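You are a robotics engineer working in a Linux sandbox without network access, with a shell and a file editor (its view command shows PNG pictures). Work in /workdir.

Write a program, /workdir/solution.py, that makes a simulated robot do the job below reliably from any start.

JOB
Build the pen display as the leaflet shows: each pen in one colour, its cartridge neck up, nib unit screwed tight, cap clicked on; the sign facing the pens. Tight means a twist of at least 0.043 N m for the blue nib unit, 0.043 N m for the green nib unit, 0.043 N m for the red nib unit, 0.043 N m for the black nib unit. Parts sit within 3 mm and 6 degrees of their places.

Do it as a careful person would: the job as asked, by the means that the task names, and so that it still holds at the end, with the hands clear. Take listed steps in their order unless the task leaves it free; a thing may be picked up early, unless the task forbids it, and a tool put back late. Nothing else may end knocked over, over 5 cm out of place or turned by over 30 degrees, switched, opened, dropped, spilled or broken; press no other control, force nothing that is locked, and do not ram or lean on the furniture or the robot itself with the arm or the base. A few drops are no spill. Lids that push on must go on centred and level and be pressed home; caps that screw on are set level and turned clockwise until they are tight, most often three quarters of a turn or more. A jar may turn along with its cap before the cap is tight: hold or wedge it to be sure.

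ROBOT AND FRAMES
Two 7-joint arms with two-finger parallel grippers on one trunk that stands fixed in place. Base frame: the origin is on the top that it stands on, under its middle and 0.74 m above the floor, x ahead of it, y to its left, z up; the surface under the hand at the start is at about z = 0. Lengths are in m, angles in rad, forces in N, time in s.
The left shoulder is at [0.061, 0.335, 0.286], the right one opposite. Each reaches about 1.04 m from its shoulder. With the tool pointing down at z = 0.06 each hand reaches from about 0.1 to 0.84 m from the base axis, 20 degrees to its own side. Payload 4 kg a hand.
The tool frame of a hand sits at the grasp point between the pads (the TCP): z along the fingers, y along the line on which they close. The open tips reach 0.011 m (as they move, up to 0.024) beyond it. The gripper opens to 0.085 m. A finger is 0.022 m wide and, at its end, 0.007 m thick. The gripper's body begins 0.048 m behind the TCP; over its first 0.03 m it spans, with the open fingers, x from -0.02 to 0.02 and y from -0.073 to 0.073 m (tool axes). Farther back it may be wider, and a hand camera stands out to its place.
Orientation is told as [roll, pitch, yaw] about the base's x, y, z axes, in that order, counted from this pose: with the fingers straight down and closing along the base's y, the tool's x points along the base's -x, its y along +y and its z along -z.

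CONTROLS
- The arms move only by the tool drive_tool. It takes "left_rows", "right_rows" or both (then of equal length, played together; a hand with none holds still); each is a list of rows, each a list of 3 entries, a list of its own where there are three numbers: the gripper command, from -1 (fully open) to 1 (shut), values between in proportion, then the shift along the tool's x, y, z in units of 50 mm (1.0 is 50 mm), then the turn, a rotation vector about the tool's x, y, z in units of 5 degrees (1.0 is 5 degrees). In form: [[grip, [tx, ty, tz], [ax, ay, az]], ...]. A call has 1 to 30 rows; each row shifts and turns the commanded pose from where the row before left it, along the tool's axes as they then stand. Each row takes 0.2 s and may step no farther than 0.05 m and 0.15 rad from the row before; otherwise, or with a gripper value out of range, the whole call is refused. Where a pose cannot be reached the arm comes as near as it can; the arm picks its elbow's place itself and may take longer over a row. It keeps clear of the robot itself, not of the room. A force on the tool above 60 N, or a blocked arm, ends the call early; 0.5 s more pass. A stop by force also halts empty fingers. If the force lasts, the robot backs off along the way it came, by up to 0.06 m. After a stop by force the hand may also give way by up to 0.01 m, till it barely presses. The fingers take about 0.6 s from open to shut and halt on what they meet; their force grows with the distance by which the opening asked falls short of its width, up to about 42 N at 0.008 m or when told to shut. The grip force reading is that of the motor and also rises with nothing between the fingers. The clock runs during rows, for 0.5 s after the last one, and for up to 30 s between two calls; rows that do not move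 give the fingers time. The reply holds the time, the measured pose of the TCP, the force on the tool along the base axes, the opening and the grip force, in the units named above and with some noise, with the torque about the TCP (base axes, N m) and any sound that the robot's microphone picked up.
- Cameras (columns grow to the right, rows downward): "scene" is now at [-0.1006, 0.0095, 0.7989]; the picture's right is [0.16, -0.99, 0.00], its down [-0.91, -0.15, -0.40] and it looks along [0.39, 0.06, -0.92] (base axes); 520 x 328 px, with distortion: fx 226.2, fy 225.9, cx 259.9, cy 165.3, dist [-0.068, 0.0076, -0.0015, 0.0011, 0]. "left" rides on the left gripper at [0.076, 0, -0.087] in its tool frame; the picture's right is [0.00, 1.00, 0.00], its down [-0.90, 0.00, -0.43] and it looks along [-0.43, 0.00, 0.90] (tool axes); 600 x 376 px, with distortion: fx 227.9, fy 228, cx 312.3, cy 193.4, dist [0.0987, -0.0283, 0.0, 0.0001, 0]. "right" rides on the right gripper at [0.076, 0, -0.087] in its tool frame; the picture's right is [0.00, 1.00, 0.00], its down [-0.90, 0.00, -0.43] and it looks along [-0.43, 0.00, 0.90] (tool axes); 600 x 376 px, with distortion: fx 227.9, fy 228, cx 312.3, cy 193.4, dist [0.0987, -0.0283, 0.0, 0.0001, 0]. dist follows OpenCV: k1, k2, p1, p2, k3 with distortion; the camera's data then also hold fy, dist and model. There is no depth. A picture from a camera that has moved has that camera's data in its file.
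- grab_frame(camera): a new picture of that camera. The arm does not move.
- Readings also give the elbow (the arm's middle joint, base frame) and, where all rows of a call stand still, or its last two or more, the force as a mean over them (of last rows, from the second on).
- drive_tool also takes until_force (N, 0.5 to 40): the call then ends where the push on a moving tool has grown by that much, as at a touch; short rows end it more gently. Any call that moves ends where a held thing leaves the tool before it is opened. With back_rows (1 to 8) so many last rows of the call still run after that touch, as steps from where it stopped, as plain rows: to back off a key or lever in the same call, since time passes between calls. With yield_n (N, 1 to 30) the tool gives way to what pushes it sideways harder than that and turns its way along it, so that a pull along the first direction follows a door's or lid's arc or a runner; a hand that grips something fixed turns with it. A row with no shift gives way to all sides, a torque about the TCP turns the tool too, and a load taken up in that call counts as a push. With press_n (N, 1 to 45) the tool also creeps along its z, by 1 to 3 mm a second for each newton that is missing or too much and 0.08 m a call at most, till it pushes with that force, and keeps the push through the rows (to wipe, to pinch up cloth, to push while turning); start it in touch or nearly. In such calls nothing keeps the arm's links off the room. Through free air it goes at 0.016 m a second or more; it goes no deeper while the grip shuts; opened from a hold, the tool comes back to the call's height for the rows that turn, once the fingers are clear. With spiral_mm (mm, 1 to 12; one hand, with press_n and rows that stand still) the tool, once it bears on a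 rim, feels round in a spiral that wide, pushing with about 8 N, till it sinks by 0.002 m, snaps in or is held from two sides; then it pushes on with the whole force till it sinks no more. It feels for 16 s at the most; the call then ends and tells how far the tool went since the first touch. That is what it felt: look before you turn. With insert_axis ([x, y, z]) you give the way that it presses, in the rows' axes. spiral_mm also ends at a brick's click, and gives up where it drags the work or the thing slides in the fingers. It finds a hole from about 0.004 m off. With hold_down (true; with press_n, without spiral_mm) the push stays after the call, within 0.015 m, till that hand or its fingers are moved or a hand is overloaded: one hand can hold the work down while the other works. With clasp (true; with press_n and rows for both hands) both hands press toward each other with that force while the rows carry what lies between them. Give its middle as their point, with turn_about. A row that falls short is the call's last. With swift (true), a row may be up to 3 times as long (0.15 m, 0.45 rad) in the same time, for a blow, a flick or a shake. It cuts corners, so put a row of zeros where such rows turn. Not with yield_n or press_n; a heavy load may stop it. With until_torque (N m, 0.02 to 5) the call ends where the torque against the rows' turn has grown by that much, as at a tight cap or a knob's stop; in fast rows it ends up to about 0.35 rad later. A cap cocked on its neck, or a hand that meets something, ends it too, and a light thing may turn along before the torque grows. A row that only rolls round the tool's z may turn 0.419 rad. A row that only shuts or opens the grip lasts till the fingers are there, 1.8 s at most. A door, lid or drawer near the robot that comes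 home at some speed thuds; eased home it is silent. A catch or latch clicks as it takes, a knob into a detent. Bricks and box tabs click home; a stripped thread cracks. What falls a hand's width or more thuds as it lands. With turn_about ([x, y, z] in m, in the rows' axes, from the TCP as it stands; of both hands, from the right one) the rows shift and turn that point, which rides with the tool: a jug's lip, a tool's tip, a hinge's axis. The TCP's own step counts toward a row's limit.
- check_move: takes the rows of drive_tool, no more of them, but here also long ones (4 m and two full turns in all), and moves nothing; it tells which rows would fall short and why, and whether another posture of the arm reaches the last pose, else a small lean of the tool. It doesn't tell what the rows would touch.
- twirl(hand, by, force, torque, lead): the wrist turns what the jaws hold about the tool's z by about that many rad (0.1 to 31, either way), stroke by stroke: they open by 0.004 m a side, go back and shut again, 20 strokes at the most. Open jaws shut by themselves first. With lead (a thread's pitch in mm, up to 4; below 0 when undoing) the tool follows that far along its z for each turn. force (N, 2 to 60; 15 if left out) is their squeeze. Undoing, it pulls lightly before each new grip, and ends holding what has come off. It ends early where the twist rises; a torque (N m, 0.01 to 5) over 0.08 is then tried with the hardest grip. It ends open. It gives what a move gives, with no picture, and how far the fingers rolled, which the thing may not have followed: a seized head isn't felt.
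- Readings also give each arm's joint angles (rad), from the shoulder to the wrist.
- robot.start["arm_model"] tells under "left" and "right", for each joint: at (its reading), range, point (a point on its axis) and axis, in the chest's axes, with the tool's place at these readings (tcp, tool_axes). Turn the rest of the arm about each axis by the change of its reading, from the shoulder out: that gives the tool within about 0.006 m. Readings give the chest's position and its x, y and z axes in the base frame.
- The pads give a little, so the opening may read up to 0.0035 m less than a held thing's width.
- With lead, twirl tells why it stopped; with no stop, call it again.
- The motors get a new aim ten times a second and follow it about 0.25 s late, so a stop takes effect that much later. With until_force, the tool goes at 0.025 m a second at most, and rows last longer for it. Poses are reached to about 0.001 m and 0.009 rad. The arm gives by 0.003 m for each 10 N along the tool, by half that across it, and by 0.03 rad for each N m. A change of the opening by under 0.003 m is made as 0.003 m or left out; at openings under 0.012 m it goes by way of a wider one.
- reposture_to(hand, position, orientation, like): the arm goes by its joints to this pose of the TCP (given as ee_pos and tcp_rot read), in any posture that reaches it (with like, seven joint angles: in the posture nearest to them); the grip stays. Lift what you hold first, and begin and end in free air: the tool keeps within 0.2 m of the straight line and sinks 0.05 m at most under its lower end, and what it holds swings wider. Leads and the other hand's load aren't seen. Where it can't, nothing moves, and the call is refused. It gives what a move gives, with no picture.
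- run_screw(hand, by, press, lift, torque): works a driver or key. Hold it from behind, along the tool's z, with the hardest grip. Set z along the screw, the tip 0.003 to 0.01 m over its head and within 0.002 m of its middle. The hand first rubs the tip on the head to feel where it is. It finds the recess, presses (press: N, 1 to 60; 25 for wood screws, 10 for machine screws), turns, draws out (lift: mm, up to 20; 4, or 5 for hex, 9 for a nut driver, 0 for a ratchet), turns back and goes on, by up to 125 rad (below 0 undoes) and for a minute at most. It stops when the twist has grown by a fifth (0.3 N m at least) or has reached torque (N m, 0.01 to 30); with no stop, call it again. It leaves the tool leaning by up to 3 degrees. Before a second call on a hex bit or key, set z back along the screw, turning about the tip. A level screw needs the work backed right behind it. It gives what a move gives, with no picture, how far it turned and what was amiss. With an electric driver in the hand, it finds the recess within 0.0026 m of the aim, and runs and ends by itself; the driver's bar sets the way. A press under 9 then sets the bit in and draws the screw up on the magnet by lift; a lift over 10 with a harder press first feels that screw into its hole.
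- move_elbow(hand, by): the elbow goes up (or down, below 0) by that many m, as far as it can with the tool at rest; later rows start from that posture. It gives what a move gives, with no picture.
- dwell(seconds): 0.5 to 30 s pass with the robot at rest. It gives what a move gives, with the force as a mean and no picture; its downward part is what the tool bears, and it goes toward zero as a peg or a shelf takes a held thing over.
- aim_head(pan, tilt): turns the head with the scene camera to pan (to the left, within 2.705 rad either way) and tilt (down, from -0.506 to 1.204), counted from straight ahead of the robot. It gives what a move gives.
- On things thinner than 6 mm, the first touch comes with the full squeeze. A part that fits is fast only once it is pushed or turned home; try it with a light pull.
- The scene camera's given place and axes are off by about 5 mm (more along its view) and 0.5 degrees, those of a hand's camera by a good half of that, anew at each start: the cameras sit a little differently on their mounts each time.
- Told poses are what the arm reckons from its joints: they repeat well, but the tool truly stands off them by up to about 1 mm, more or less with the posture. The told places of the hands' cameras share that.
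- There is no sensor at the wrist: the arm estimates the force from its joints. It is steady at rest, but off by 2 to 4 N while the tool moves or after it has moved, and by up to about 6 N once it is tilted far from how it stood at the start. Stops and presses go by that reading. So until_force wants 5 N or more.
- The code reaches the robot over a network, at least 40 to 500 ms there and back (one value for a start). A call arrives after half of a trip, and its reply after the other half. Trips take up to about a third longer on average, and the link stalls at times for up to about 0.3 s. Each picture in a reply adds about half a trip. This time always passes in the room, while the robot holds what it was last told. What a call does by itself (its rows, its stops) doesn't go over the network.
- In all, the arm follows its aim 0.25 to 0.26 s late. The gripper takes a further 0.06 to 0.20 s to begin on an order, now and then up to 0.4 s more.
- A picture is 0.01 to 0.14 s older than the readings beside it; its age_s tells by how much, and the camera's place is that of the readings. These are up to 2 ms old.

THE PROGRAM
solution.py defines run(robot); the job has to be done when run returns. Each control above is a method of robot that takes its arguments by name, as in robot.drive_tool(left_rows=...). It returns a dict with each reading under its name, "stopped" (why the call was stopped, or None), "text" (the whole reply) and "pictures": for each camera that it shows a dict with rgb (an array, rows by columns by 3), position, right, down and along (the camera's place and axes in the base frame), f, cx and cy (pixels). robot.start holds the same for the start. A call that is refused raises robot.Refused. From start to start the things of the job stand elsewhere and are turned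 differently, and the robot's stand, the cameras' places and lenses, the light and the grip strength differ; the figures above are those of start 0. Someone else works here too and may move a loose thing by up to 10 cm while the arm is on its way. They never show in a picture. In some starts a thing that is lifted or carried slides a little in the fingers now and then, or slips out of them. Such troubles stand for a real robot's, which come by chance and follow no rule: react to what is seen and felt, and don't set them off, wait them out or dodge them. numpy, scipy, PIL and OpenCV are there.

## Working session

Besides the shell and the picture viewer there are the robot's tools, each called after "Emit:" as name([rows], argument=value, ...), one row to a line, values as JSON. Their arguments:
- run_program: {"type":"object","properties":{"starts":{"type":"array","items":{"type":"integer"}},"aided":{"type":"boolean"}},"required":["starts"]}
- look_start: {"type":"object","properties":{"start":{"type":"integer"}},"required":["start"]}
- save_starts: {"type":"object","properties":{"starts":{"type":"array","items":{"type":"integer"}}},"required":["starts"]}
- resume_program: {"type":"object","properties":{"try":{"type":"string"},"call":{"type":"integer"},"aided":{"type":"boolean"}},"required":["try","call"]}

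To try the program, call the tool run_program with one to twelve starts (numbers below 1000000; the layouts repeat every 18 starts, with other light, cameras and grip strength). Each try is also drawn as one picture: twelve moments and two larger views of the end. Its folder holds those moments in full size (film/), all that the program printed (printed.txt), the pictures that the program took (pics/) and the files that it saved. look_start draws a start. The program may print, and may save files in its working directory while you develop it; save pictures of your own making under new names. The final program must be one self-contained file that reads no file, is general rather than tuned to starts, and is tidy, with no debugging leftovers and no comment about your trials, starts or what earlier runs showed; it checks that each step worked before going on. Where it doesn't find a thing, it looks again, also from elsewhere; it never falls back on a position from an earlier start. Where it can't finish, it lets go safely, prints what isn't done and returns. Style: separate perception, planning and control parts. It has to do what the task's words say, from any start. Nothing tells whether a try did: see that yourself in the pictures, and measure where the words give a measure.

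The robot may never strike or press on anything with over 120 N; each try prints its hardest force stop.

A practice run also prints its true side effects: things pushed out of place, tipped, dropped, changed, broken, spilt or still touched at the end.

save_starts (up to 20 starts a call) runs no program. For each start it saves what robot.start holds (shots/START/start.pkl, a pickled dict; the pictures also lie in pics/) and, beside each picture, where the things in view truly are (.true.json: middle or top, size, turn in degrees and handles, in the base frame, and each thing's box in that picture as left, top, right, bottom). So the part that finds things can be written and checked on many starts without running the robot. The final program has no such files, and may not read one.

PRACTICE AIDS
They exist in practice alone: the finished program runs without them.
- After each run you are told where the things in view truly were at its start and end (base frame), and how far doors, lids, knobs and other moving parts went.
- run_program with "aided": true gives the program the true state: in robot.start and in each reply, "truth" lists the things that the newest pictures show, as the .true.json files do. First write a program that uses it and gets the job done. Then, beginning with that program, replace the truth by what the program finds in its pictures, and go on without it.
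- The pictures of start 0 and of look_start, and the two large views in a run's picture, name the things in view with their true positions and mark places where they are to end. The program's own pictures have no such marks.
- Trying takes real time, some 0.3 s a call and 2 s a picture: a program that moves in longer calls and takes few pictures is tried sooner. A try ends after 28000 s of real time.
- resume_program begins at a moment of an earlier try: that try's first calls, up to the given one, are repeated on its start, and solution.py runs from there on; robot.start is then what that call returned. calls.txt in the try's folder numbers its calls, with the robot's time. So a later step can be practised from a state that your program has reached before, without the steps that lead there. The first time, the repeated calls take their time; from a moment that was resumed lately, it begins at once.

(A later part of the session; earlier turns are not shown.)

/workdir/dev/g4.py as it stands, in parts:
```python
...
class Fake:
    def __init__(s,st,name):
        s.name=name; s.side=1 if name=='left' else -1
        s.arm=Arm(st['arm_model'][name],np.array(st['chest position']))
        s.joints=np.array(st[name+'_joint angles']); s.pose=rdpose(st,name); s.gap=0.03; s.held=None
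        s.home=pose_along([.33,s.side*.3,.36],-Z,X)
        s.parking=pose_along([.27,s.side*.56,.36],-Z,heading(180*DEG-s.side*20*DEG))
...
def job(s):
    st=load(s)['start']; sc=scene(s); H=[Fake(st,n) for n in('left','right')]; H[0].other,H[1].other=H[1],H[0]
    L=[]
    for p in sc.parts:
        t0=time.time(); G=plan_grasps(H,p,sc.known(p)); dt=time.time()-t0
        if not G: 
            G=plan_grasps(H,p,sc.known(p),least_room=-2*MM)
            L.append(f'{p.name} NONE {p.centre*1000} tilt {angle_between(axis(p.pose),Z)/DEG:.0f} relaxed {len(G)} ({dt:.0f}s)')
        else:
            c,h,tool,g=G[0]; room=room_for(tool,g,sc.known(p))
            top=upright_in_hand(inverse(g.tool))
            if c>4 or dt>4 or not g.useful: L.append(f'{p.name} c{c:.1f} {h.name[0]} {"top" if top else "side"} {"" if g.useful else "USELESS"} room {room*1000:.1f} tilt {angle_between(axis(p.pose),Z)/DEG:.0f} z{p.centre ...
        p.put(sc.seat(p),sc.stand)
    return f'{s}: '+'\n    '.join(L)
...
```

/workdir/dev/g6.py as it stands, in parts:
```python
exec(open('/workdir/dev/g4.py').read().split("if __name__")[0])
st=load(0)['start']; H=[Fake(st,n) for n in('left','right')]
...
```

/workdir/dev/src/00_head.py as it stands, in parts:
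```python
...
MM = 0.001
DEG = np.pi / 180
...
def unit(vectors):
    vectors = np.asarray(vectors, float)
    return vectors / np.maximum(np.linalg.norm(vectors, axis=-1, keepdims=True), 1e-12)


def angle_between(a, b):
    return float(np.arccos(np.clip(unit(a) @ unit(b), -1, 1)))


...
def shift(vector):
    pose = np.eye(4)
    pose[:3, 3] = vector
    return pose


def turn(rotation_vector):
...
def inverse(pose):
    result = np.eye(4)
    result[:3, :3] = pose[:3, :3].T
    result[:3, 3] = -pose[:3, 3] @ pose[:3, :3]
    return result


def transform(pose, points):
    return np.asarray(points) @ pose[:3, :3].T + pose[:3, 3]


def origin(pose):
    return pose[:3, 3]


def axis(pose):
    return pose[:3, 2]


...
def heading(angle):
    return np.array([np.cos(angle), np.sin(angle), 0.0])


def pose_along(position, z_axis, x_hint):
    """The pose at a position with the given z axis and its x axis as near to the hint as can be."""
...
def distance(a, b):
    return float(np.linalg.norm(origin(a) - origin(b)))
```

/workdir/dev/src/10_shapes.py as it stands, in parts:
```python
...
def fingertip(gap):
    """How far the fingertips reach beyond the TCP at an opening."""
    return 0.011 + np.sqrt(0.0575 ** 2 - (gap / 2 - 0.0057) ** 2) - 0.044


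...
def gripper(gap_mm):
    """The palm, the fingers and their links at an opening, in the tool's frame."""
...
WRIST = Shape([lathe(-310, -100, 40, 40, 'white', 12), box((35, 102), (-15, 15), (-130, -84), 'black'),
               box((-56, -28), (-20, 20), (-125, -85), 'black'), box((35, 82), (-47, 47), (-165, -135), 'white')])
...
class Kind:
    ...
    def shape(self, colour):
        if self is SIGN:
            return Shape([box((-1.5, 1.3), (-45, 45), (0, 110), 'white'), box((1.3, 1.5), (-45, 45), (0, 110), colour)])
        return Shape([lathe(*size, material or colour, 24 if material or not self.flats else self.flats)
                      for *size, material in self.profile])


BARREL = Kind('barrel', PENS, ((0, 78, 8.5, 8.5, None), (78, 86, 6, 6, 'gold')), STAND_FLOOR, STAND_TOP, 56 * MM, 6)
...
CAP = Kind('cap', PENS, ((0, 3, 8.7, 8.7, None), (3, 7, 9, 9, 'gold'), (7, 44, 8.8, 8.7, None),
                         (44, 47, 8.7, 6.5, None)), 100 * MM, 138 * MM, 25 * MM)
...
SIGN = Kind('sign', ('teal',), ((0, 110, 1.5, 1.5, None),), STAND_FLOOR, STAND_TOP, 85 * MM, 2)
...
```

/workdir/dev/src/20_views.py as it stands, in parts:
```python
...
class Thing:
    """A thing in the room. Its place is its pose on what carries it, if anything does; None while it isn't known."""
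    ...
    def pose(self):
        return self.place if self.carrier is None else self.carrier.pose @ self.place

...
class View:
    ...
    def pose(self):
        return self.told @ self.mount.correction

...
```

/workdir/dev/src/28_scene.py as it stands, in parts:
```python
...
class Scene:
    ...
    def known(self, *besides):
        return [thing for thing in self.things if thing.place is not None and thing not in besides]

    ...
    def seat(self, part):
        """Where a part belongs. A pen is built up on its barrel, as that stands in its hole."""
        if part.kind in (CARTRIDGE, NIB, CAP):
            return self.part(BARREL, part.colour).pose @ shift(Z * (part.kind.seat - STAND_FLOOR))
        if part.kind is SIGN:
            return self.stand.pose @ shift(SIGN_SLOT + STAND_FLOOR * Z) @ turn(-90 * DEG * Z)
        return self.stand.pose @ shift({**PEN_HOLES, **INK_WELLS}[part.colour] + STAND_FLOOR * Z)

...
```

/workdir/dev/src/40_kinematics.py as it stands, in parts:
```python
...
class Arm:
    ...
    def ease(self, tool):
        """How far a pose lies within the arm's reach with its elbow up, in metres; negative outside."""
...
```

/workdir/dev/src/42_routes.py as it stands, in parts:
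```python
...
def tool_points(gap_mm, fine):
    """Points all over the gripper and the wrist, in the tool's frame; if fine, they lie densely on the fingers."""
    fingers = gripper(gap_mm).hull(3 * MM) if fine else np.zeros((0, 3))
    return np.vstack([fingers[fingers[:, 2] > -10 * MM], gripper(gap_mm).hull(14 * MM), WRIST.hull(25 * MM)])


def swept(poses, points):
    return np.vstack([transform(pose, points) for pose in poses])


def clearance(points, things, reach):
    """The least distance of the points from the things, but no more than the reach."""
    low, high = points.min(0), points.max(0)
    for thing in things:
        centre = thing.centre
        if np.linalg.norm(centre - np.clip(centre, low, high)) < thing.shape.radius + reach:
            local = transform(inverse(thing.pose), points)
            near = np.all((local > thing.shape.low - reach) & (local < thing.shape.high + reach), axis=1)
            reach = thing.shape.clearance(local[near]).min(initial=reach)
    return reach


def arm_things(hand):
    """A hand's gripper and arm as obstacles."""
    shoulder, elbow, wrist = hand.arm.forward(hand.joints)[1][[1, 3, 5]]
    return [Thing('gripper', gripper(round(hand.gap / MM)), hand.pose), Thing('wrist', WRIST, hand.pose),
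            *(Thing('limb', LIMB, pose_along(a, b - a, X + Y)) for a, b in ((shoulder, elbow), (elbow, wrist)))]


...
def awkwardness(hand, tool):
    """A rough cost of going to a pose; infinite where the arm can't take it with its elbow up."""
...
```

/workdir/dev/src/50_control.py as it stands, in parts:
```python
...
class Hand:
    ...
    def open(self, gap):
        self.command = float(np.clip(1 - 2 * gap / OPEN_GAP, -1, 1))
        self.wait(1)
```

```bash
cd /workdir; export OMP_NUM_THREADS=1 OPENBLAS_NUM_THREADS=1
python - <<'E'
p='dev/src/42_routes.py'; s=open(p).read()
a=s.index('def clearance'); b=s.index('def arm_things')
s=s[:a]+'''def clearances(points, things, reach):
    """The distance of each point from the nearest thing, but no more than the reach."""
    low, high, room = points.min(0), points.max(0), np.full(len(points), reach)
    for thing in things:
        centre = thing.centre
        if np.linalg.norm(centre - np.clip(centre, low, high)) < thing.shape.radius + reach:
            local = transform(inverse(thing.pose), points)
            near = np.all((local > thing.shape.low - reach) & (local < thing.shape.high + reach), axis=1)
            room[near] = np.minimum(room[near], thing.shape.clearance(local[near]))
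    return room


def clearance(points, things, reach):
    return clearances(points, things, reach).min()


'''+s[b:]
open(p,'w').write(s)
E
cat > dev/src/44_grasps.py <<'E'


STAND_OFF = 75 * MM
STATION = np.array([0.33, 0, 0.26])
AMPLE = 4 * MM


@dataclass(frozen=True, eq=False)
class Grip:
    """A way to hold a part: the tool's pose in the part's frame, and a cost for how far it is from the best way."""
    cost: float
    tool: np.ndarray
    width: float
    opening: float

    @functools.cached_property
    def tips(self):
        """Points around the ends of the open fingers, in the part's frame."""
        return transform(self.tool, [(x, side * (self.opening / 2 + y), fingertip(self.opening))
                                     for x in np.linspace(-11, 11, 5) * MM for y in (0, 7.5 * MM) for side in (-1, 1)])


@dataclass
class Grasp:
    """A grip applied to a part where it is, with the room that the fingers have there."""
    cost: float
    hand: object
    tool: np.ndarray
    grip: Grip
    room: float


def top_grip(kind, extra=0.0, yaw=0.0, pitch=0.0):
    """The tool's pose over a part's upper end, the fingers closing along a direction, and the width that they meet."""
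    height = kind.top_grip + extra
    width = kind.width(height, kind.length)
    return (pose_along(Z * height, -Z, heading(yaw + np.pi / 2)) @ turn(Y * pitch) @ shift(-Z * fingertip(width)), width)


def yaws_of(kind):
    return np.linspace(0, 2 * np.pi, kind.flats or 12, endpoint=False)


def upright_in_hand(place):
    return axis(place)[2] < -np.cos(42 * DEG) and abs(axis(place)[1]) < 0.1


def takeover(kind, place, gap):
    """The other hand's pose, in the holding tool's frame, for taking a part by its upper end; None without room."""
    holder = [Thing('gripper', gripper(round(gap / MM)), np.eye(4)), Thing('wrist', WRIST, np.eye(4))]
    for extra in np.array([0, 2, 4, 6]) * MM:
        tool, width = top_grip(kind, extra, np.pi / 2)
        tool = pose_along(origin(place), axis(place), Y) @ tool
        poses = [tool @ shift(-Z * back) for back in (0, 0.02)]
        points = np.vstack([swept(poses, tool_points(round(width / MM) + more, True)) for more in (0, 14)])
        if clearance(points, holder, 2.5 * MM) > 2.4 * MM:
            return tool
    return None


@functools.cache
def top_grips(kind):
    """The ways to take a part by its upper end. Leaning ones serve where an upright hand can't reach."""
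    return [Grip(extra / 4 + abs(pitch) / 12 + (spare < 12), *top_grip(kind, extra * MM, yaw, pitch * DEG),
                 kind.width(kind.top_grip, kind.length) + spare * MM)
            for extra, yaw, pitch, spare in itertools.product((0, 4), yaws_of(kind), range(-36, 37, 12), (14, 8))]


@functools.cache
def side_grips(kind):
    """The ways to pinch a part from the side, its frame's x pointing down. The best leave its upper end free."""
    grips, best = [], min(kind.top_grip - 14 * MM, kind.length / 2)
    heights = best + np.array([0, -3, -6, -10, -16, 3, 8, 14, 20, 27]) * MM
    for height, pitch, depth, flip in itertools.product(heights, (0, 15, -15, 30, -30), (6, 3.5, 1.5), (1, -1)):
        width = kind.width(height - 11 * MM, height + 11 * MM)
        if not -3 * MM < height < kind.length - 3 * MM or (depth == 1.5) != (width < 8 * MM) or width < 6 * MM:
            continue
        tool = (pose_along(Z * height, X, flip * Z) @ turn(Y * pitch * DEG)
                @ shift(Z * (depth * MM - fingertip(width))))
        blocking = takeover(kind, inverse(tool), width) is None
        cost = abs(height - best) / (10 * MM) + abs(pitch) / 20 + (depth == 3.5) + 6 * blocking
        for roll, spare, aside in itertools.product((0, 15, -15, 30, -30), (16, 11, 7), (0, 2.5, -2.5)):
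            if spare > 7 or not aside:
                grips.append(Grip(cost + abs(roll) / 15 + (16 - spare) / 6 + abs(aside) / 3,
                                  turn(Z * roll * DEG) @ tool @ shift(Y * aside * MM), width, width + spare * MM))
    return grips


def crowding(room):
    """The cost of leaving the fingers little room."""
    return 0.5 * ((AMPLE - room) / MM) ** 2


def rough_grasps(kind, pose, things, most=np.inf):
    """Grips on a part, judged by the room at the fingertips alone: least cost, own cost, grip and tool pose."""
    frames = [(pose, top_grips(kind))]
    if axis(pose)[2] < 0.8 and kind is not SIGN:
        frames.append((pose_along(origin(pose), axis(pose), -Z), side_grips(kind)))
    options = []
    for frame, grips in frames:
        grips = [grip for grip in grips if grip.cost < most]
        tools, tips = frame @ [grip.tool for grip in grips], transform(frame, [grip.tips for grip in grips])
        rooms = clearances(tips.reshape(-1, 3), things, AMPLE).reshape(len(grips), -1).min(1)
        rooms = np.minimum(rooms, tips[..., 2].min(1) + 1.5 * MM)
        tilts = np.arccos(np.clip(-tools[:, 2, 2], -1, 1)) / DEG
        costs = [grip.cost for grip in grips] + np.maximum(tilts - 15, 0) / 15
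        options += [(costs[i] + crowding(rooms[i]), costs[i], grips[i], tools[i])
                    for i in np.flatnonzero((rooms > 0) & (tilts < 50))]
    return sorted(options, key=lambda option: option[0])


def room_for(tool, grip, things):
    """How far the fingers stay from other things as they come in and close."""
    wide, shut = (tool_points(round(gap / MM), True) for gap in (grip.opening, grip.width))
    room = AMPLE
    for points, back in ((wide, 0), (shut, 0), (wide, 0.012), (wide, 0.03), (wide, 0.05)):
        points = transform(tool @ shift(-Z * back), points)
        room = clearance(points, things, min(room, points[:, 2].min() + 1.5 * MM))
        if room < 0:
            break
    return room


def seat_yaws(kind):
    return [0.0] if kind is SIGN else yaws_of(kind)


def can_seat(hand, kind, seat, place):
    return any(awkwardness(hand, seat @ turn(Z * yaw) @ inverse(place)) < np.inf for yaw in seat_yaws(kind))


def plan_grasps(hands, part, seat, things, tried=()):
    """The best few ways to pick a part up on its way to a seat, the best first."""
    kind, found = part.kind, []
    near = [thing for thing in things if np.linalg.norm(thing.centre - part.centre) < thing.shape.radius + 0.3]
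    takers = [hand.other for hand in hands if can_seat(hand.other, kind, seat, inverse(top_grip(kind)[0]))]
    for least, cost, grip, tool in rough_grasps(kind, part.pose, near):
        if len(found) > 5 and least > found[5].cost:
            break
        efforts = [(hand, awkwardness(hand, tool) + 20 * max(-hand.side * origin(tool)[1], 0)) for hand in hands]
        efforts = [(hand, effort) for hand, effort in efforts
                   if least + effort < (found[5].cost if len(found) > 5 else np.inf)
                   and hand.arm.ease(tool @ shift(-Z * STAND_OFF)) > 0]
        if not efforts or (room := room_for(tool, grip, near)) < 0:
            continue
        repeats = sum(np.abs(tool - other)[:3, :3].max() < 0.2 and distance(tool, other) < 8 * MM for other in tried)
        for hand, effort in efforts:
            place = inverse(grip.tool)
            direct = can_seat(hand, kind, seat, place) if upright_in_hand(place) else hand.other in takers
            found.append(Grasp(cost + crowding(room) + effort + 3 * repeats + 8 * (not direct), hand, tool, grip, room))
        found.sort(key=lambda grasp: grasp.cost)
    return found[:12]


def gripped(part, tool, gap):
    """A part's place in the fingers once they have closed on it, which centres it and turns its flats to them."""
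    place = inverse(tool) @ part.pose
    result = pose_along(origin(place) * [1, 0, 1], axis(place) * [1, 0, 1], Y if place[1, 0] > 0 else -Y)
    on_corners = part.kind is BARREL and gap > 18 * MM
    return result @ turn(Z * 30 * DEG * on_corners)


def drag_moves(part, things):
    """Level shifts that take a lying part to where it is easier to grasp, the best first."""
    body = transform(part.pose, part.shape.hull(4 * MM))
    body = body[body[:, 2] > body[:, 2].min() + 5 * MM]
    leeway, options = min(clearance(body, things, AMPLE), 0) - 0.7 * MM, []
    for angle in np.arctan2(axis(part.pose)[1], axis(part.pose)[0]) + np.arange(0, 360, 15) * DEG:
        for steps in range(1, 25):
            move = steps * 4 * MM * heading(angle)
            if clearance(body + move, things, AMPLE) < leeway:
                break
            if steps in (2, 3, 5, 8, 12, 17, 24):
                grasps = rough_grasps(part.kind, shift(move) @ part.pose, things, 2.5)
                options += [(cost + steps / 8, move) for cost, *_ in grasps[:1]]
    return [move for _, move in sorted(options, key=lambda option: option[0])]


def plan_drags(hands, part, things):
    """Ways to draw a hemmed-in part out with the shut fingertips on its back: hand, tool's pose and stroke."""
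    along = unit(axis(part.pose) * [1, 1, 0])
    low, high, radius, *_ = max(part.kind.profile, key=lambda section: section[2] + (section[1] - section[0]) / 20)
    crest = transform(part.pose, Z * (low + high) / 2 * MM) + Z * radius * MM
    near = [thing for thing in things if np.linalg.norm(thing.centre - crest) < thing.shape.radius + 0.35]
    touches = []
    for yaw, lean, aside in itertools.product(yaws_of(CAP), (0, 20, -20, 35, -35), (0, 7, -7)):
        frame = pose_along(crest, -Z, transform(turn(Z * yaw), along)) @ turn(X * lean * DEG)
        tool = frame @ shift([aside * MM, -np.sign(lean) * 7.5 * MM, -fingertip(0)])
        touches += [(awkwardness(hand, tool) + abs(lean) / 10 + abs(aside) / 7 + 2 * abs(np.cos(yaw)), hand, tool)
                    for hand in hands if hand.arm.ease(shift(Z * STAND_OFF) @ tool) > 0]
    for move in drag_moves(part, near)[:12]:
        stroke = 2 * move - (move @ along) * along      # across its axis it rolls, half as far as the fingers go
        for cost, hand, tool in sorted(touches, key=lambda touch: touch[0]):
            poses = [shift(share * stroke - 2 * MM * Z) @ tool for share in np.linspace(0, 1, 5)]
            if cost + awkwardness(hand, poses[-1]) < np.inf and all(
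                    clearance(transform(pose, tool_points(0, True)), near, AMPLE) > 1 * MM for pose in poses):
                yield hand, tool, stroke
                break


def offering(hand):
    """The pose in which a hand holds its part out at the station, for the other hand to see or to take."""
    place = hand.held.place
    if upright_in_hand(place):
        return pose_along(STATION, [0, -hand.side, -1], X) @ shift(-origin(place))
    lean = np.arccos(-axis(place)[2]) / 2
    inward = np.array([0, -hand.side * np.sin(lean), -np.cos(lean)])
    return pose_along(STATION, inward, np.sign(axis(place)[0]) * Z) @ shift(-origin(place))


def seatings(hands, kind, seat, place, opening, things):
    """The hands, and the turns about its axis, with which a part at a place in the fingers can be brought to a seat."""
    options = []
    for hand, yaw in itertools.product(hands, seat_yaws(kind)):
        tool = seat @ turn(Z * yaw) @ inverse(place)
        room = clearance(transform(tool, tool_points(round(opening / MM), True)), things, 20 * MM)
        cost = max(awkwardness(hand, shift(Z * rise) @ tool) for rise in (0, 0.08)) + (20 - room / MM) / 8
        if room > 2 * MM and cost < np.inf:
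            options.append((cost + 5 * distance(hand.pose, tool), hand, yaw))
    return [option[1:] for option in sorted(options, key=lambda option: option[0])]


def free_places(hand, things):
    """Poses of the tool that bring its part to rest on a clear bit of the table, the nearest first."""
    part = hand.held
    along = Z if upright_in_hand(part.place) else X
    level = pose_along(np.zeros(3), along, Y) @ inverse(pose_along(origin(part.place), axis(part.place), Y))
    level = level if level[2, 2] < 0 else turn(X * np.pi) @ level
    hull = transform(level @ part.place, part.shape.hull(4 * MM))
    level = shift(-np.r_[hull.mean(0)[:2], hull[:, 2].min()]) @ level
    spots = np.mgrid[0.16:0.45:0.02, -0.5:0.51:0.02, :1].reshape(3, -1).T
    room = clearances(spots + 5 * MM * Z, things, 0.075)
    costs = np.linalg.norm(spots - origin(hand.pose), axis=1) + 20 * (0.075 - room)
    tools = [shift(spot) @ turn(Z * yaw) @ level for spot in spots[np.argsort(costs)[:24:3]] for yaw in yaws_of(BARREL)]
    body = np.vstack([tool_points(round(hand.gap / MM) + 12, False), transform(part.place, part.shape.hull(4 * MM))])
    return [tool for tool in tools if awkwardness(hand, tool) < 2 and clearance(transform(tool, body), things, 0.01) > 0.005]
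E
python - <<'E'
p='/workdir/dev/g4.py'; s=open(p).read()
a=s.index("        t0=time.time(); G="); b=s.index("        p.put(sc.seat(p)")
s=s[:a]+'''        t0=time.time(); G=plan_grasps(H,p,sc.seat(p),sc.known(p)); dt=time.time()-t0
        tilt=angle_between(axis(p.pose),Z)/DEG
        if not G: m=f'{p.name} NONE {p.centre*1000} tilt {tilt:.0f} ({dt:.0f}s)'
        else:
            g=G[0]; pl=inverse(g.grip.tool); top=upright_in_hand(pl); useful=top or takeover(p.kind,pl,g.grip.width) is not None
            m=f'{p.name} c{g.cost:.1f} {g.hand.name[0]} {"top" if top else "side"} {"" if useful else "USELESS"} room {g.room*1000:.1f} lean {angle_between(axis(g.tool),-Z)/DEG:.0f} ({dt:.0f}s)'
        if (not G or g.room<1.5*MM) and tilt>60:
            t0=time.time(); D=next(plan_drags(H,p,sc.known(p)),None)
            m+=f' | drag {D and (D[0].name[0],round(angle_between(axis(D[1]),-Z)/DEG),D[2]*1000,round(abs(unit(D[2])@axis(p.pose)),2))} ({time.time()-t0:.0f}s)'
        if not G or g.cost>7 or dt>3 or g.room<1.5*MM: L.append(m)
'''+s[b:]
s=s.replace("s.gap=0.03; s.held=None","s.gap=0.03; s.held=None; s.pose=pose_along([.27,s.side*.56,.36],-Z,heading(s.side*30*DEG))")
open(p,'w').write(s)
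E
time python dev/g4.py 2>&1 | sed 's/np.float64//g'
```

```text
0: blue nib unit c7.9 l side  room 2.9 lean 18 (1s)
    black nib unit c11.8 r side  room 0.1 lean 15 (0s) | drag ('r', 0, array([-21.09,  45.99,   0.  ]), (0.44)) (0s)
    red cap c11.0 r side USELESS room 2.9 lean 17 (0s)
    black cap c9.7 r side USELESS room 3.6 lean 0 (0s)
1: blue nib unit c13.7 r side USELESS room 2.6 lean 2 (2s)
    black nib unit NONE [ 135.31 -266.14    6.02] tilt 101 (0s) | drag ('l', 0, array([-35.73,  -4.81,   0.  ]), (0.27)) (0s)
19: blue nib unit c16.7 r side USELESS room 1.8 lean 10 (1s)
    black nib unit NONE [ 135.6  -265.69    6.63] tilt 102 (0s) | drag ('l', 0, array([-35.74,  -4.73,   0.  ]), (0.27)) (0s)
2: blue nib unit c13.7 r side  room 0.4 lean 29 (0s) | drag ('r', 0, array([ -5.87, -35.57,   0.  ]), (0.27)) (0s)
    green nib unit c10.4 r side  room 1.5 lean 29 (0s)
    red nib unit c8.9 r side  room 1.6 lean 38 (0s)
    red cap c13.0 l side  room 3.4 lean 33 (0s)
    black cap c9.6 r side USELESS room 3.6 lean 1 (0s)
3: red nib unit c10.4 r side USELESS room 3.0 lean 25 (0s)
    blue cap c11.0 r side  room 0.3 lean 15 (0s) | drag ('r', 0, array([-3.59, 15.46,  0.  ]), (0.65)) (0s)
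    black cap c10.1 r side  room 0.5 lean 15 (1s) | drag ('r', 0, array([ 2.34, -7.65,  0.  ]), (1.0)) (1s)
4: blue nib unit c8.1 r side  room 1.6 lean 26 (0s)
    red nib unit NONE [ 401.68 -572.09    7.35] tilt 99 (0s) | drag ('r', 0, array([ 15.35, -36.94,   0.  ]), (0.0)) (0s)
    black nib unit c11.5 r side USELESS room 3.1 lean 6 (0s)
    green cap c8.4 r side USELESS room 3.5 lean 1 (0s)
    red cap c9.0 r side USELESS room 3.7 lean 1 (0s)
5: green nib unit NONE [ 241.25 -455.3     6.55] tilt 102 (0s) | drag ('l', 20, array([-29.69, -25.26,   0.  ]), (0.13)) (0s)
    blue cap c9.4 r side USELESS room 4.0 lean 0 (0s)
    green cap c8.7 r side  room 0.5 lean 15 (0s) | drag ('r', 0, array([-1.35, 14.36,  0.  ]), (0.28)) (0s)
    black cap c11.4 r side USELESS room 2.5 lean 16 (0s)
6: blue nib unit c9.3 r side  room 0.7 lean 12 (0s) | drag ('r', 0, array([-5.98,  8.73,  0.  ]), (0.64)) (1s)
    black nib unit NONE [ 300.41 -338.07   18.62] tilt 98 (0s) | drag ('r', 20, array([ 13.09, -20.12,   0.  ]), (0.0)) (0s)
    black cap c18.6 l side  room 0.0 lean 15 (0s) | drag ('l', 0, array([-22.75,   5.43,   0.  ]), (0.13)) (0s)
7: blue nib unit NONE [ 399.77 -312.44   18.73] tilt 95 (0s) | drag ('r', 0, array([28.35, 26.76,  0.  ]), (0.13)) (1s)
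    green nib unit c8.4 r side USELESS room 3.5 lean 12 (0s)
    blue cap c8.5 r side USELESS room 3.8 lean 0 (0s)
    black cap c7.0 r side  room 1.0 lean 15 (0s) | drag ('r', 0, array([15.52, -1.55,  0.  ]), (0.13)) (1s)
8: red nib unit c11.9 r side USELESS room 2.7 lean 11 (0s)
    black nib unit c16.2 l side  room 0.3 lean 18 (0s) | drag ('l', 0, array([-23.38,  -0.53,   0.  ]), (0.13)) (0s)
    orange ink bottle c9.8 r side USELESS room 2.1 lean 30 (1s)
9: blue nib unit c14.0 l side  room 0.5 lean 18 (0s) | drag ('l', 0, array([-20.87,   5.69,   0.  ]), (0.27)) (0s)
    green nib unit NONE [ 384.8  -288.97    5.46] tilt 101 (0s) | drag None (1s)
    red nib unit c8.3 r side  room 1.5 lean 16 (1s)
    blue cap c9.4 r side  room 0.8 lean 15 (0s) | drag ('l', 0, array([ 4.95, 12.18,  0.  ]), (0.88)) (0s)
    red cap c13.9 r side USELESS room 1.8 lean 15 (0s)
10: green nib unit c18.2 r side USELESS room 0.3 lean 16 (1s) | drag ('l', 0, array([-14.39,  -1.01,   0.  ]), (0.27)) (0s)
    red nib unit NONE [ 425.82 -219.1     6.44] tilt 101 (0s) | drag ('r', 0, array([ 32.03, -54.83,   0.  ]), (0.64)) (0s)
    blue cap c12.4 r side USELESS room 1.5 lean 15 (0s)
11: blue nib unit c9.2 r side  room 0.7 lean 18 (0s) | drag ('r', 20, array([15.4 , 11.08,  0.  ]), (0.44)) (1s)
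    green nib unit c19.7 l side  room 0.6 lean 29 (0s) | drag ('l', 0, array([-38.45,  11.04,   0.  ]), (0.0)) (0s)
    red nib unit c18.5 l side  room 1.3 lean 25 (0s) | drag ('l', 20, array([-15.52,  -1.53,   0.  ]), (0.13)) (0s)
    black nib unit c8.7 l side  room 3.2 lean 10 (0s)
12: red nib unit c10.1 l side  room 3.3 lean 5 (0s)
13: green nib unit c9.2 r side  room 0.6 lean 18 (0s) | drag ('r', 0, array([  4.27, -21.21,   0.  ]), (0.27)) (0s)
    black nib unit NONE [ 197.69 -471.84    6.35] tilt 99 (0s) | drag ('r', 20, array([-39.34,   7.25,   0.  ]), (0.0)) (0s)
    green cap c19.9 r side USELESS room 0.5 lean 30 (0s) | drag ('l', 20, array([-0.84, 21.9 ,  0.  ]), (0.88)) (0s)
14: green nib unit c8.8 r side  room 0.5 lean 7 (0s) | drag ('r', 0, array([11.3 ,  5.68,  0.  ]), (0.44)) (0s)
    black nib unit NONE [ 376.99 -269.      6.1 ] tilt 99 (0s) | drag ('r', 0, array([19.89,  2.07,  0.  ]), (0.99)) (0s)
    red cap c8.2 l side  room 4.0 lean 15 (0s)
15: blue nib unit c11.1 r side  room 0.7 lean 15 (0s) | drag ('r', 0, array([ 20.91, -11.77,   0.  ]), (0.0)) (1s)
    green nib unit c15.8 l side  room 0.7 lean 19 (0s) | drag ('l', 0, array([-21.35,   3.46,   0.  ]), (0.27)) (0s)
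    red nib unit c19.9 l side USELESS room 0.9 lean 11 (0s) | drag ('l', 0, array([-15.87,   0.32,   0.  ]), (0.64)) (0s)
    black nib unit c20.9 l side USELESS room 0.7 lean 8 (0s) | drag ('l', 0, array([-22.99,  32.73,   0.  ]), (0.0)) (0s)
    blue cap c12.0 r side  room 0.2 lean 15 (0s) | drag ('l', 0, array([-14.37,  -1.2 ,   0.  ]), (0.28)) (0s)
    green cap NONE [ 265.95 -176.46    8.48] tilt 89 (0s) | drag ('l', 0, array([14.21, 33.14,  0.  ]), (0.28)) (0s)
16: blue nib unit c10.6 r side  room 0.2 lean 18 (0s) | drag ('r', 0, array([ -8.29, -25.13,   0.  ]), (0.64)) (0s)
    red nib unit c8.6 r side  room 1.1 lean 15 (0s) | drag ('r', 0, array([-17.22, -31.68,   0.  ]), (0.27)) (0s)
    red cap c11.8 r side USELESS room 2.8 lean 16 (1s)
    black cap c7.1 r side  room 1.3 lean 1 (0s) | drag ('l', 0, array([ 5.44, 13.36,  0.  ]), (0.28)) (0s)
    orange ink bottle c8.9 r side  room 2.3 lean 30 (1s)
17: green nib unit c21.0 l side USELESS room 1.5 lean 5 (0s) | drag ('l', 0, array([-36.59, -13.46,   0.  ]), (0.13)) (0s)
    black nib unit c9.3 r side  room 1.0 lean 15 (0s) | drag ('r', 0, array([ 20.59, -11.09,   0.  ]), (0.13)) (1s)
    black cap NONE [ 316.61 -276.45    8.59] tilt 89 (0s) | drag ('l', 0, array([ 6.39, 22.5 ,  0.  ]), (0.13)) (0s)
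real	0m37.048s
user	1m6.661s
sys	0m3.178s
```

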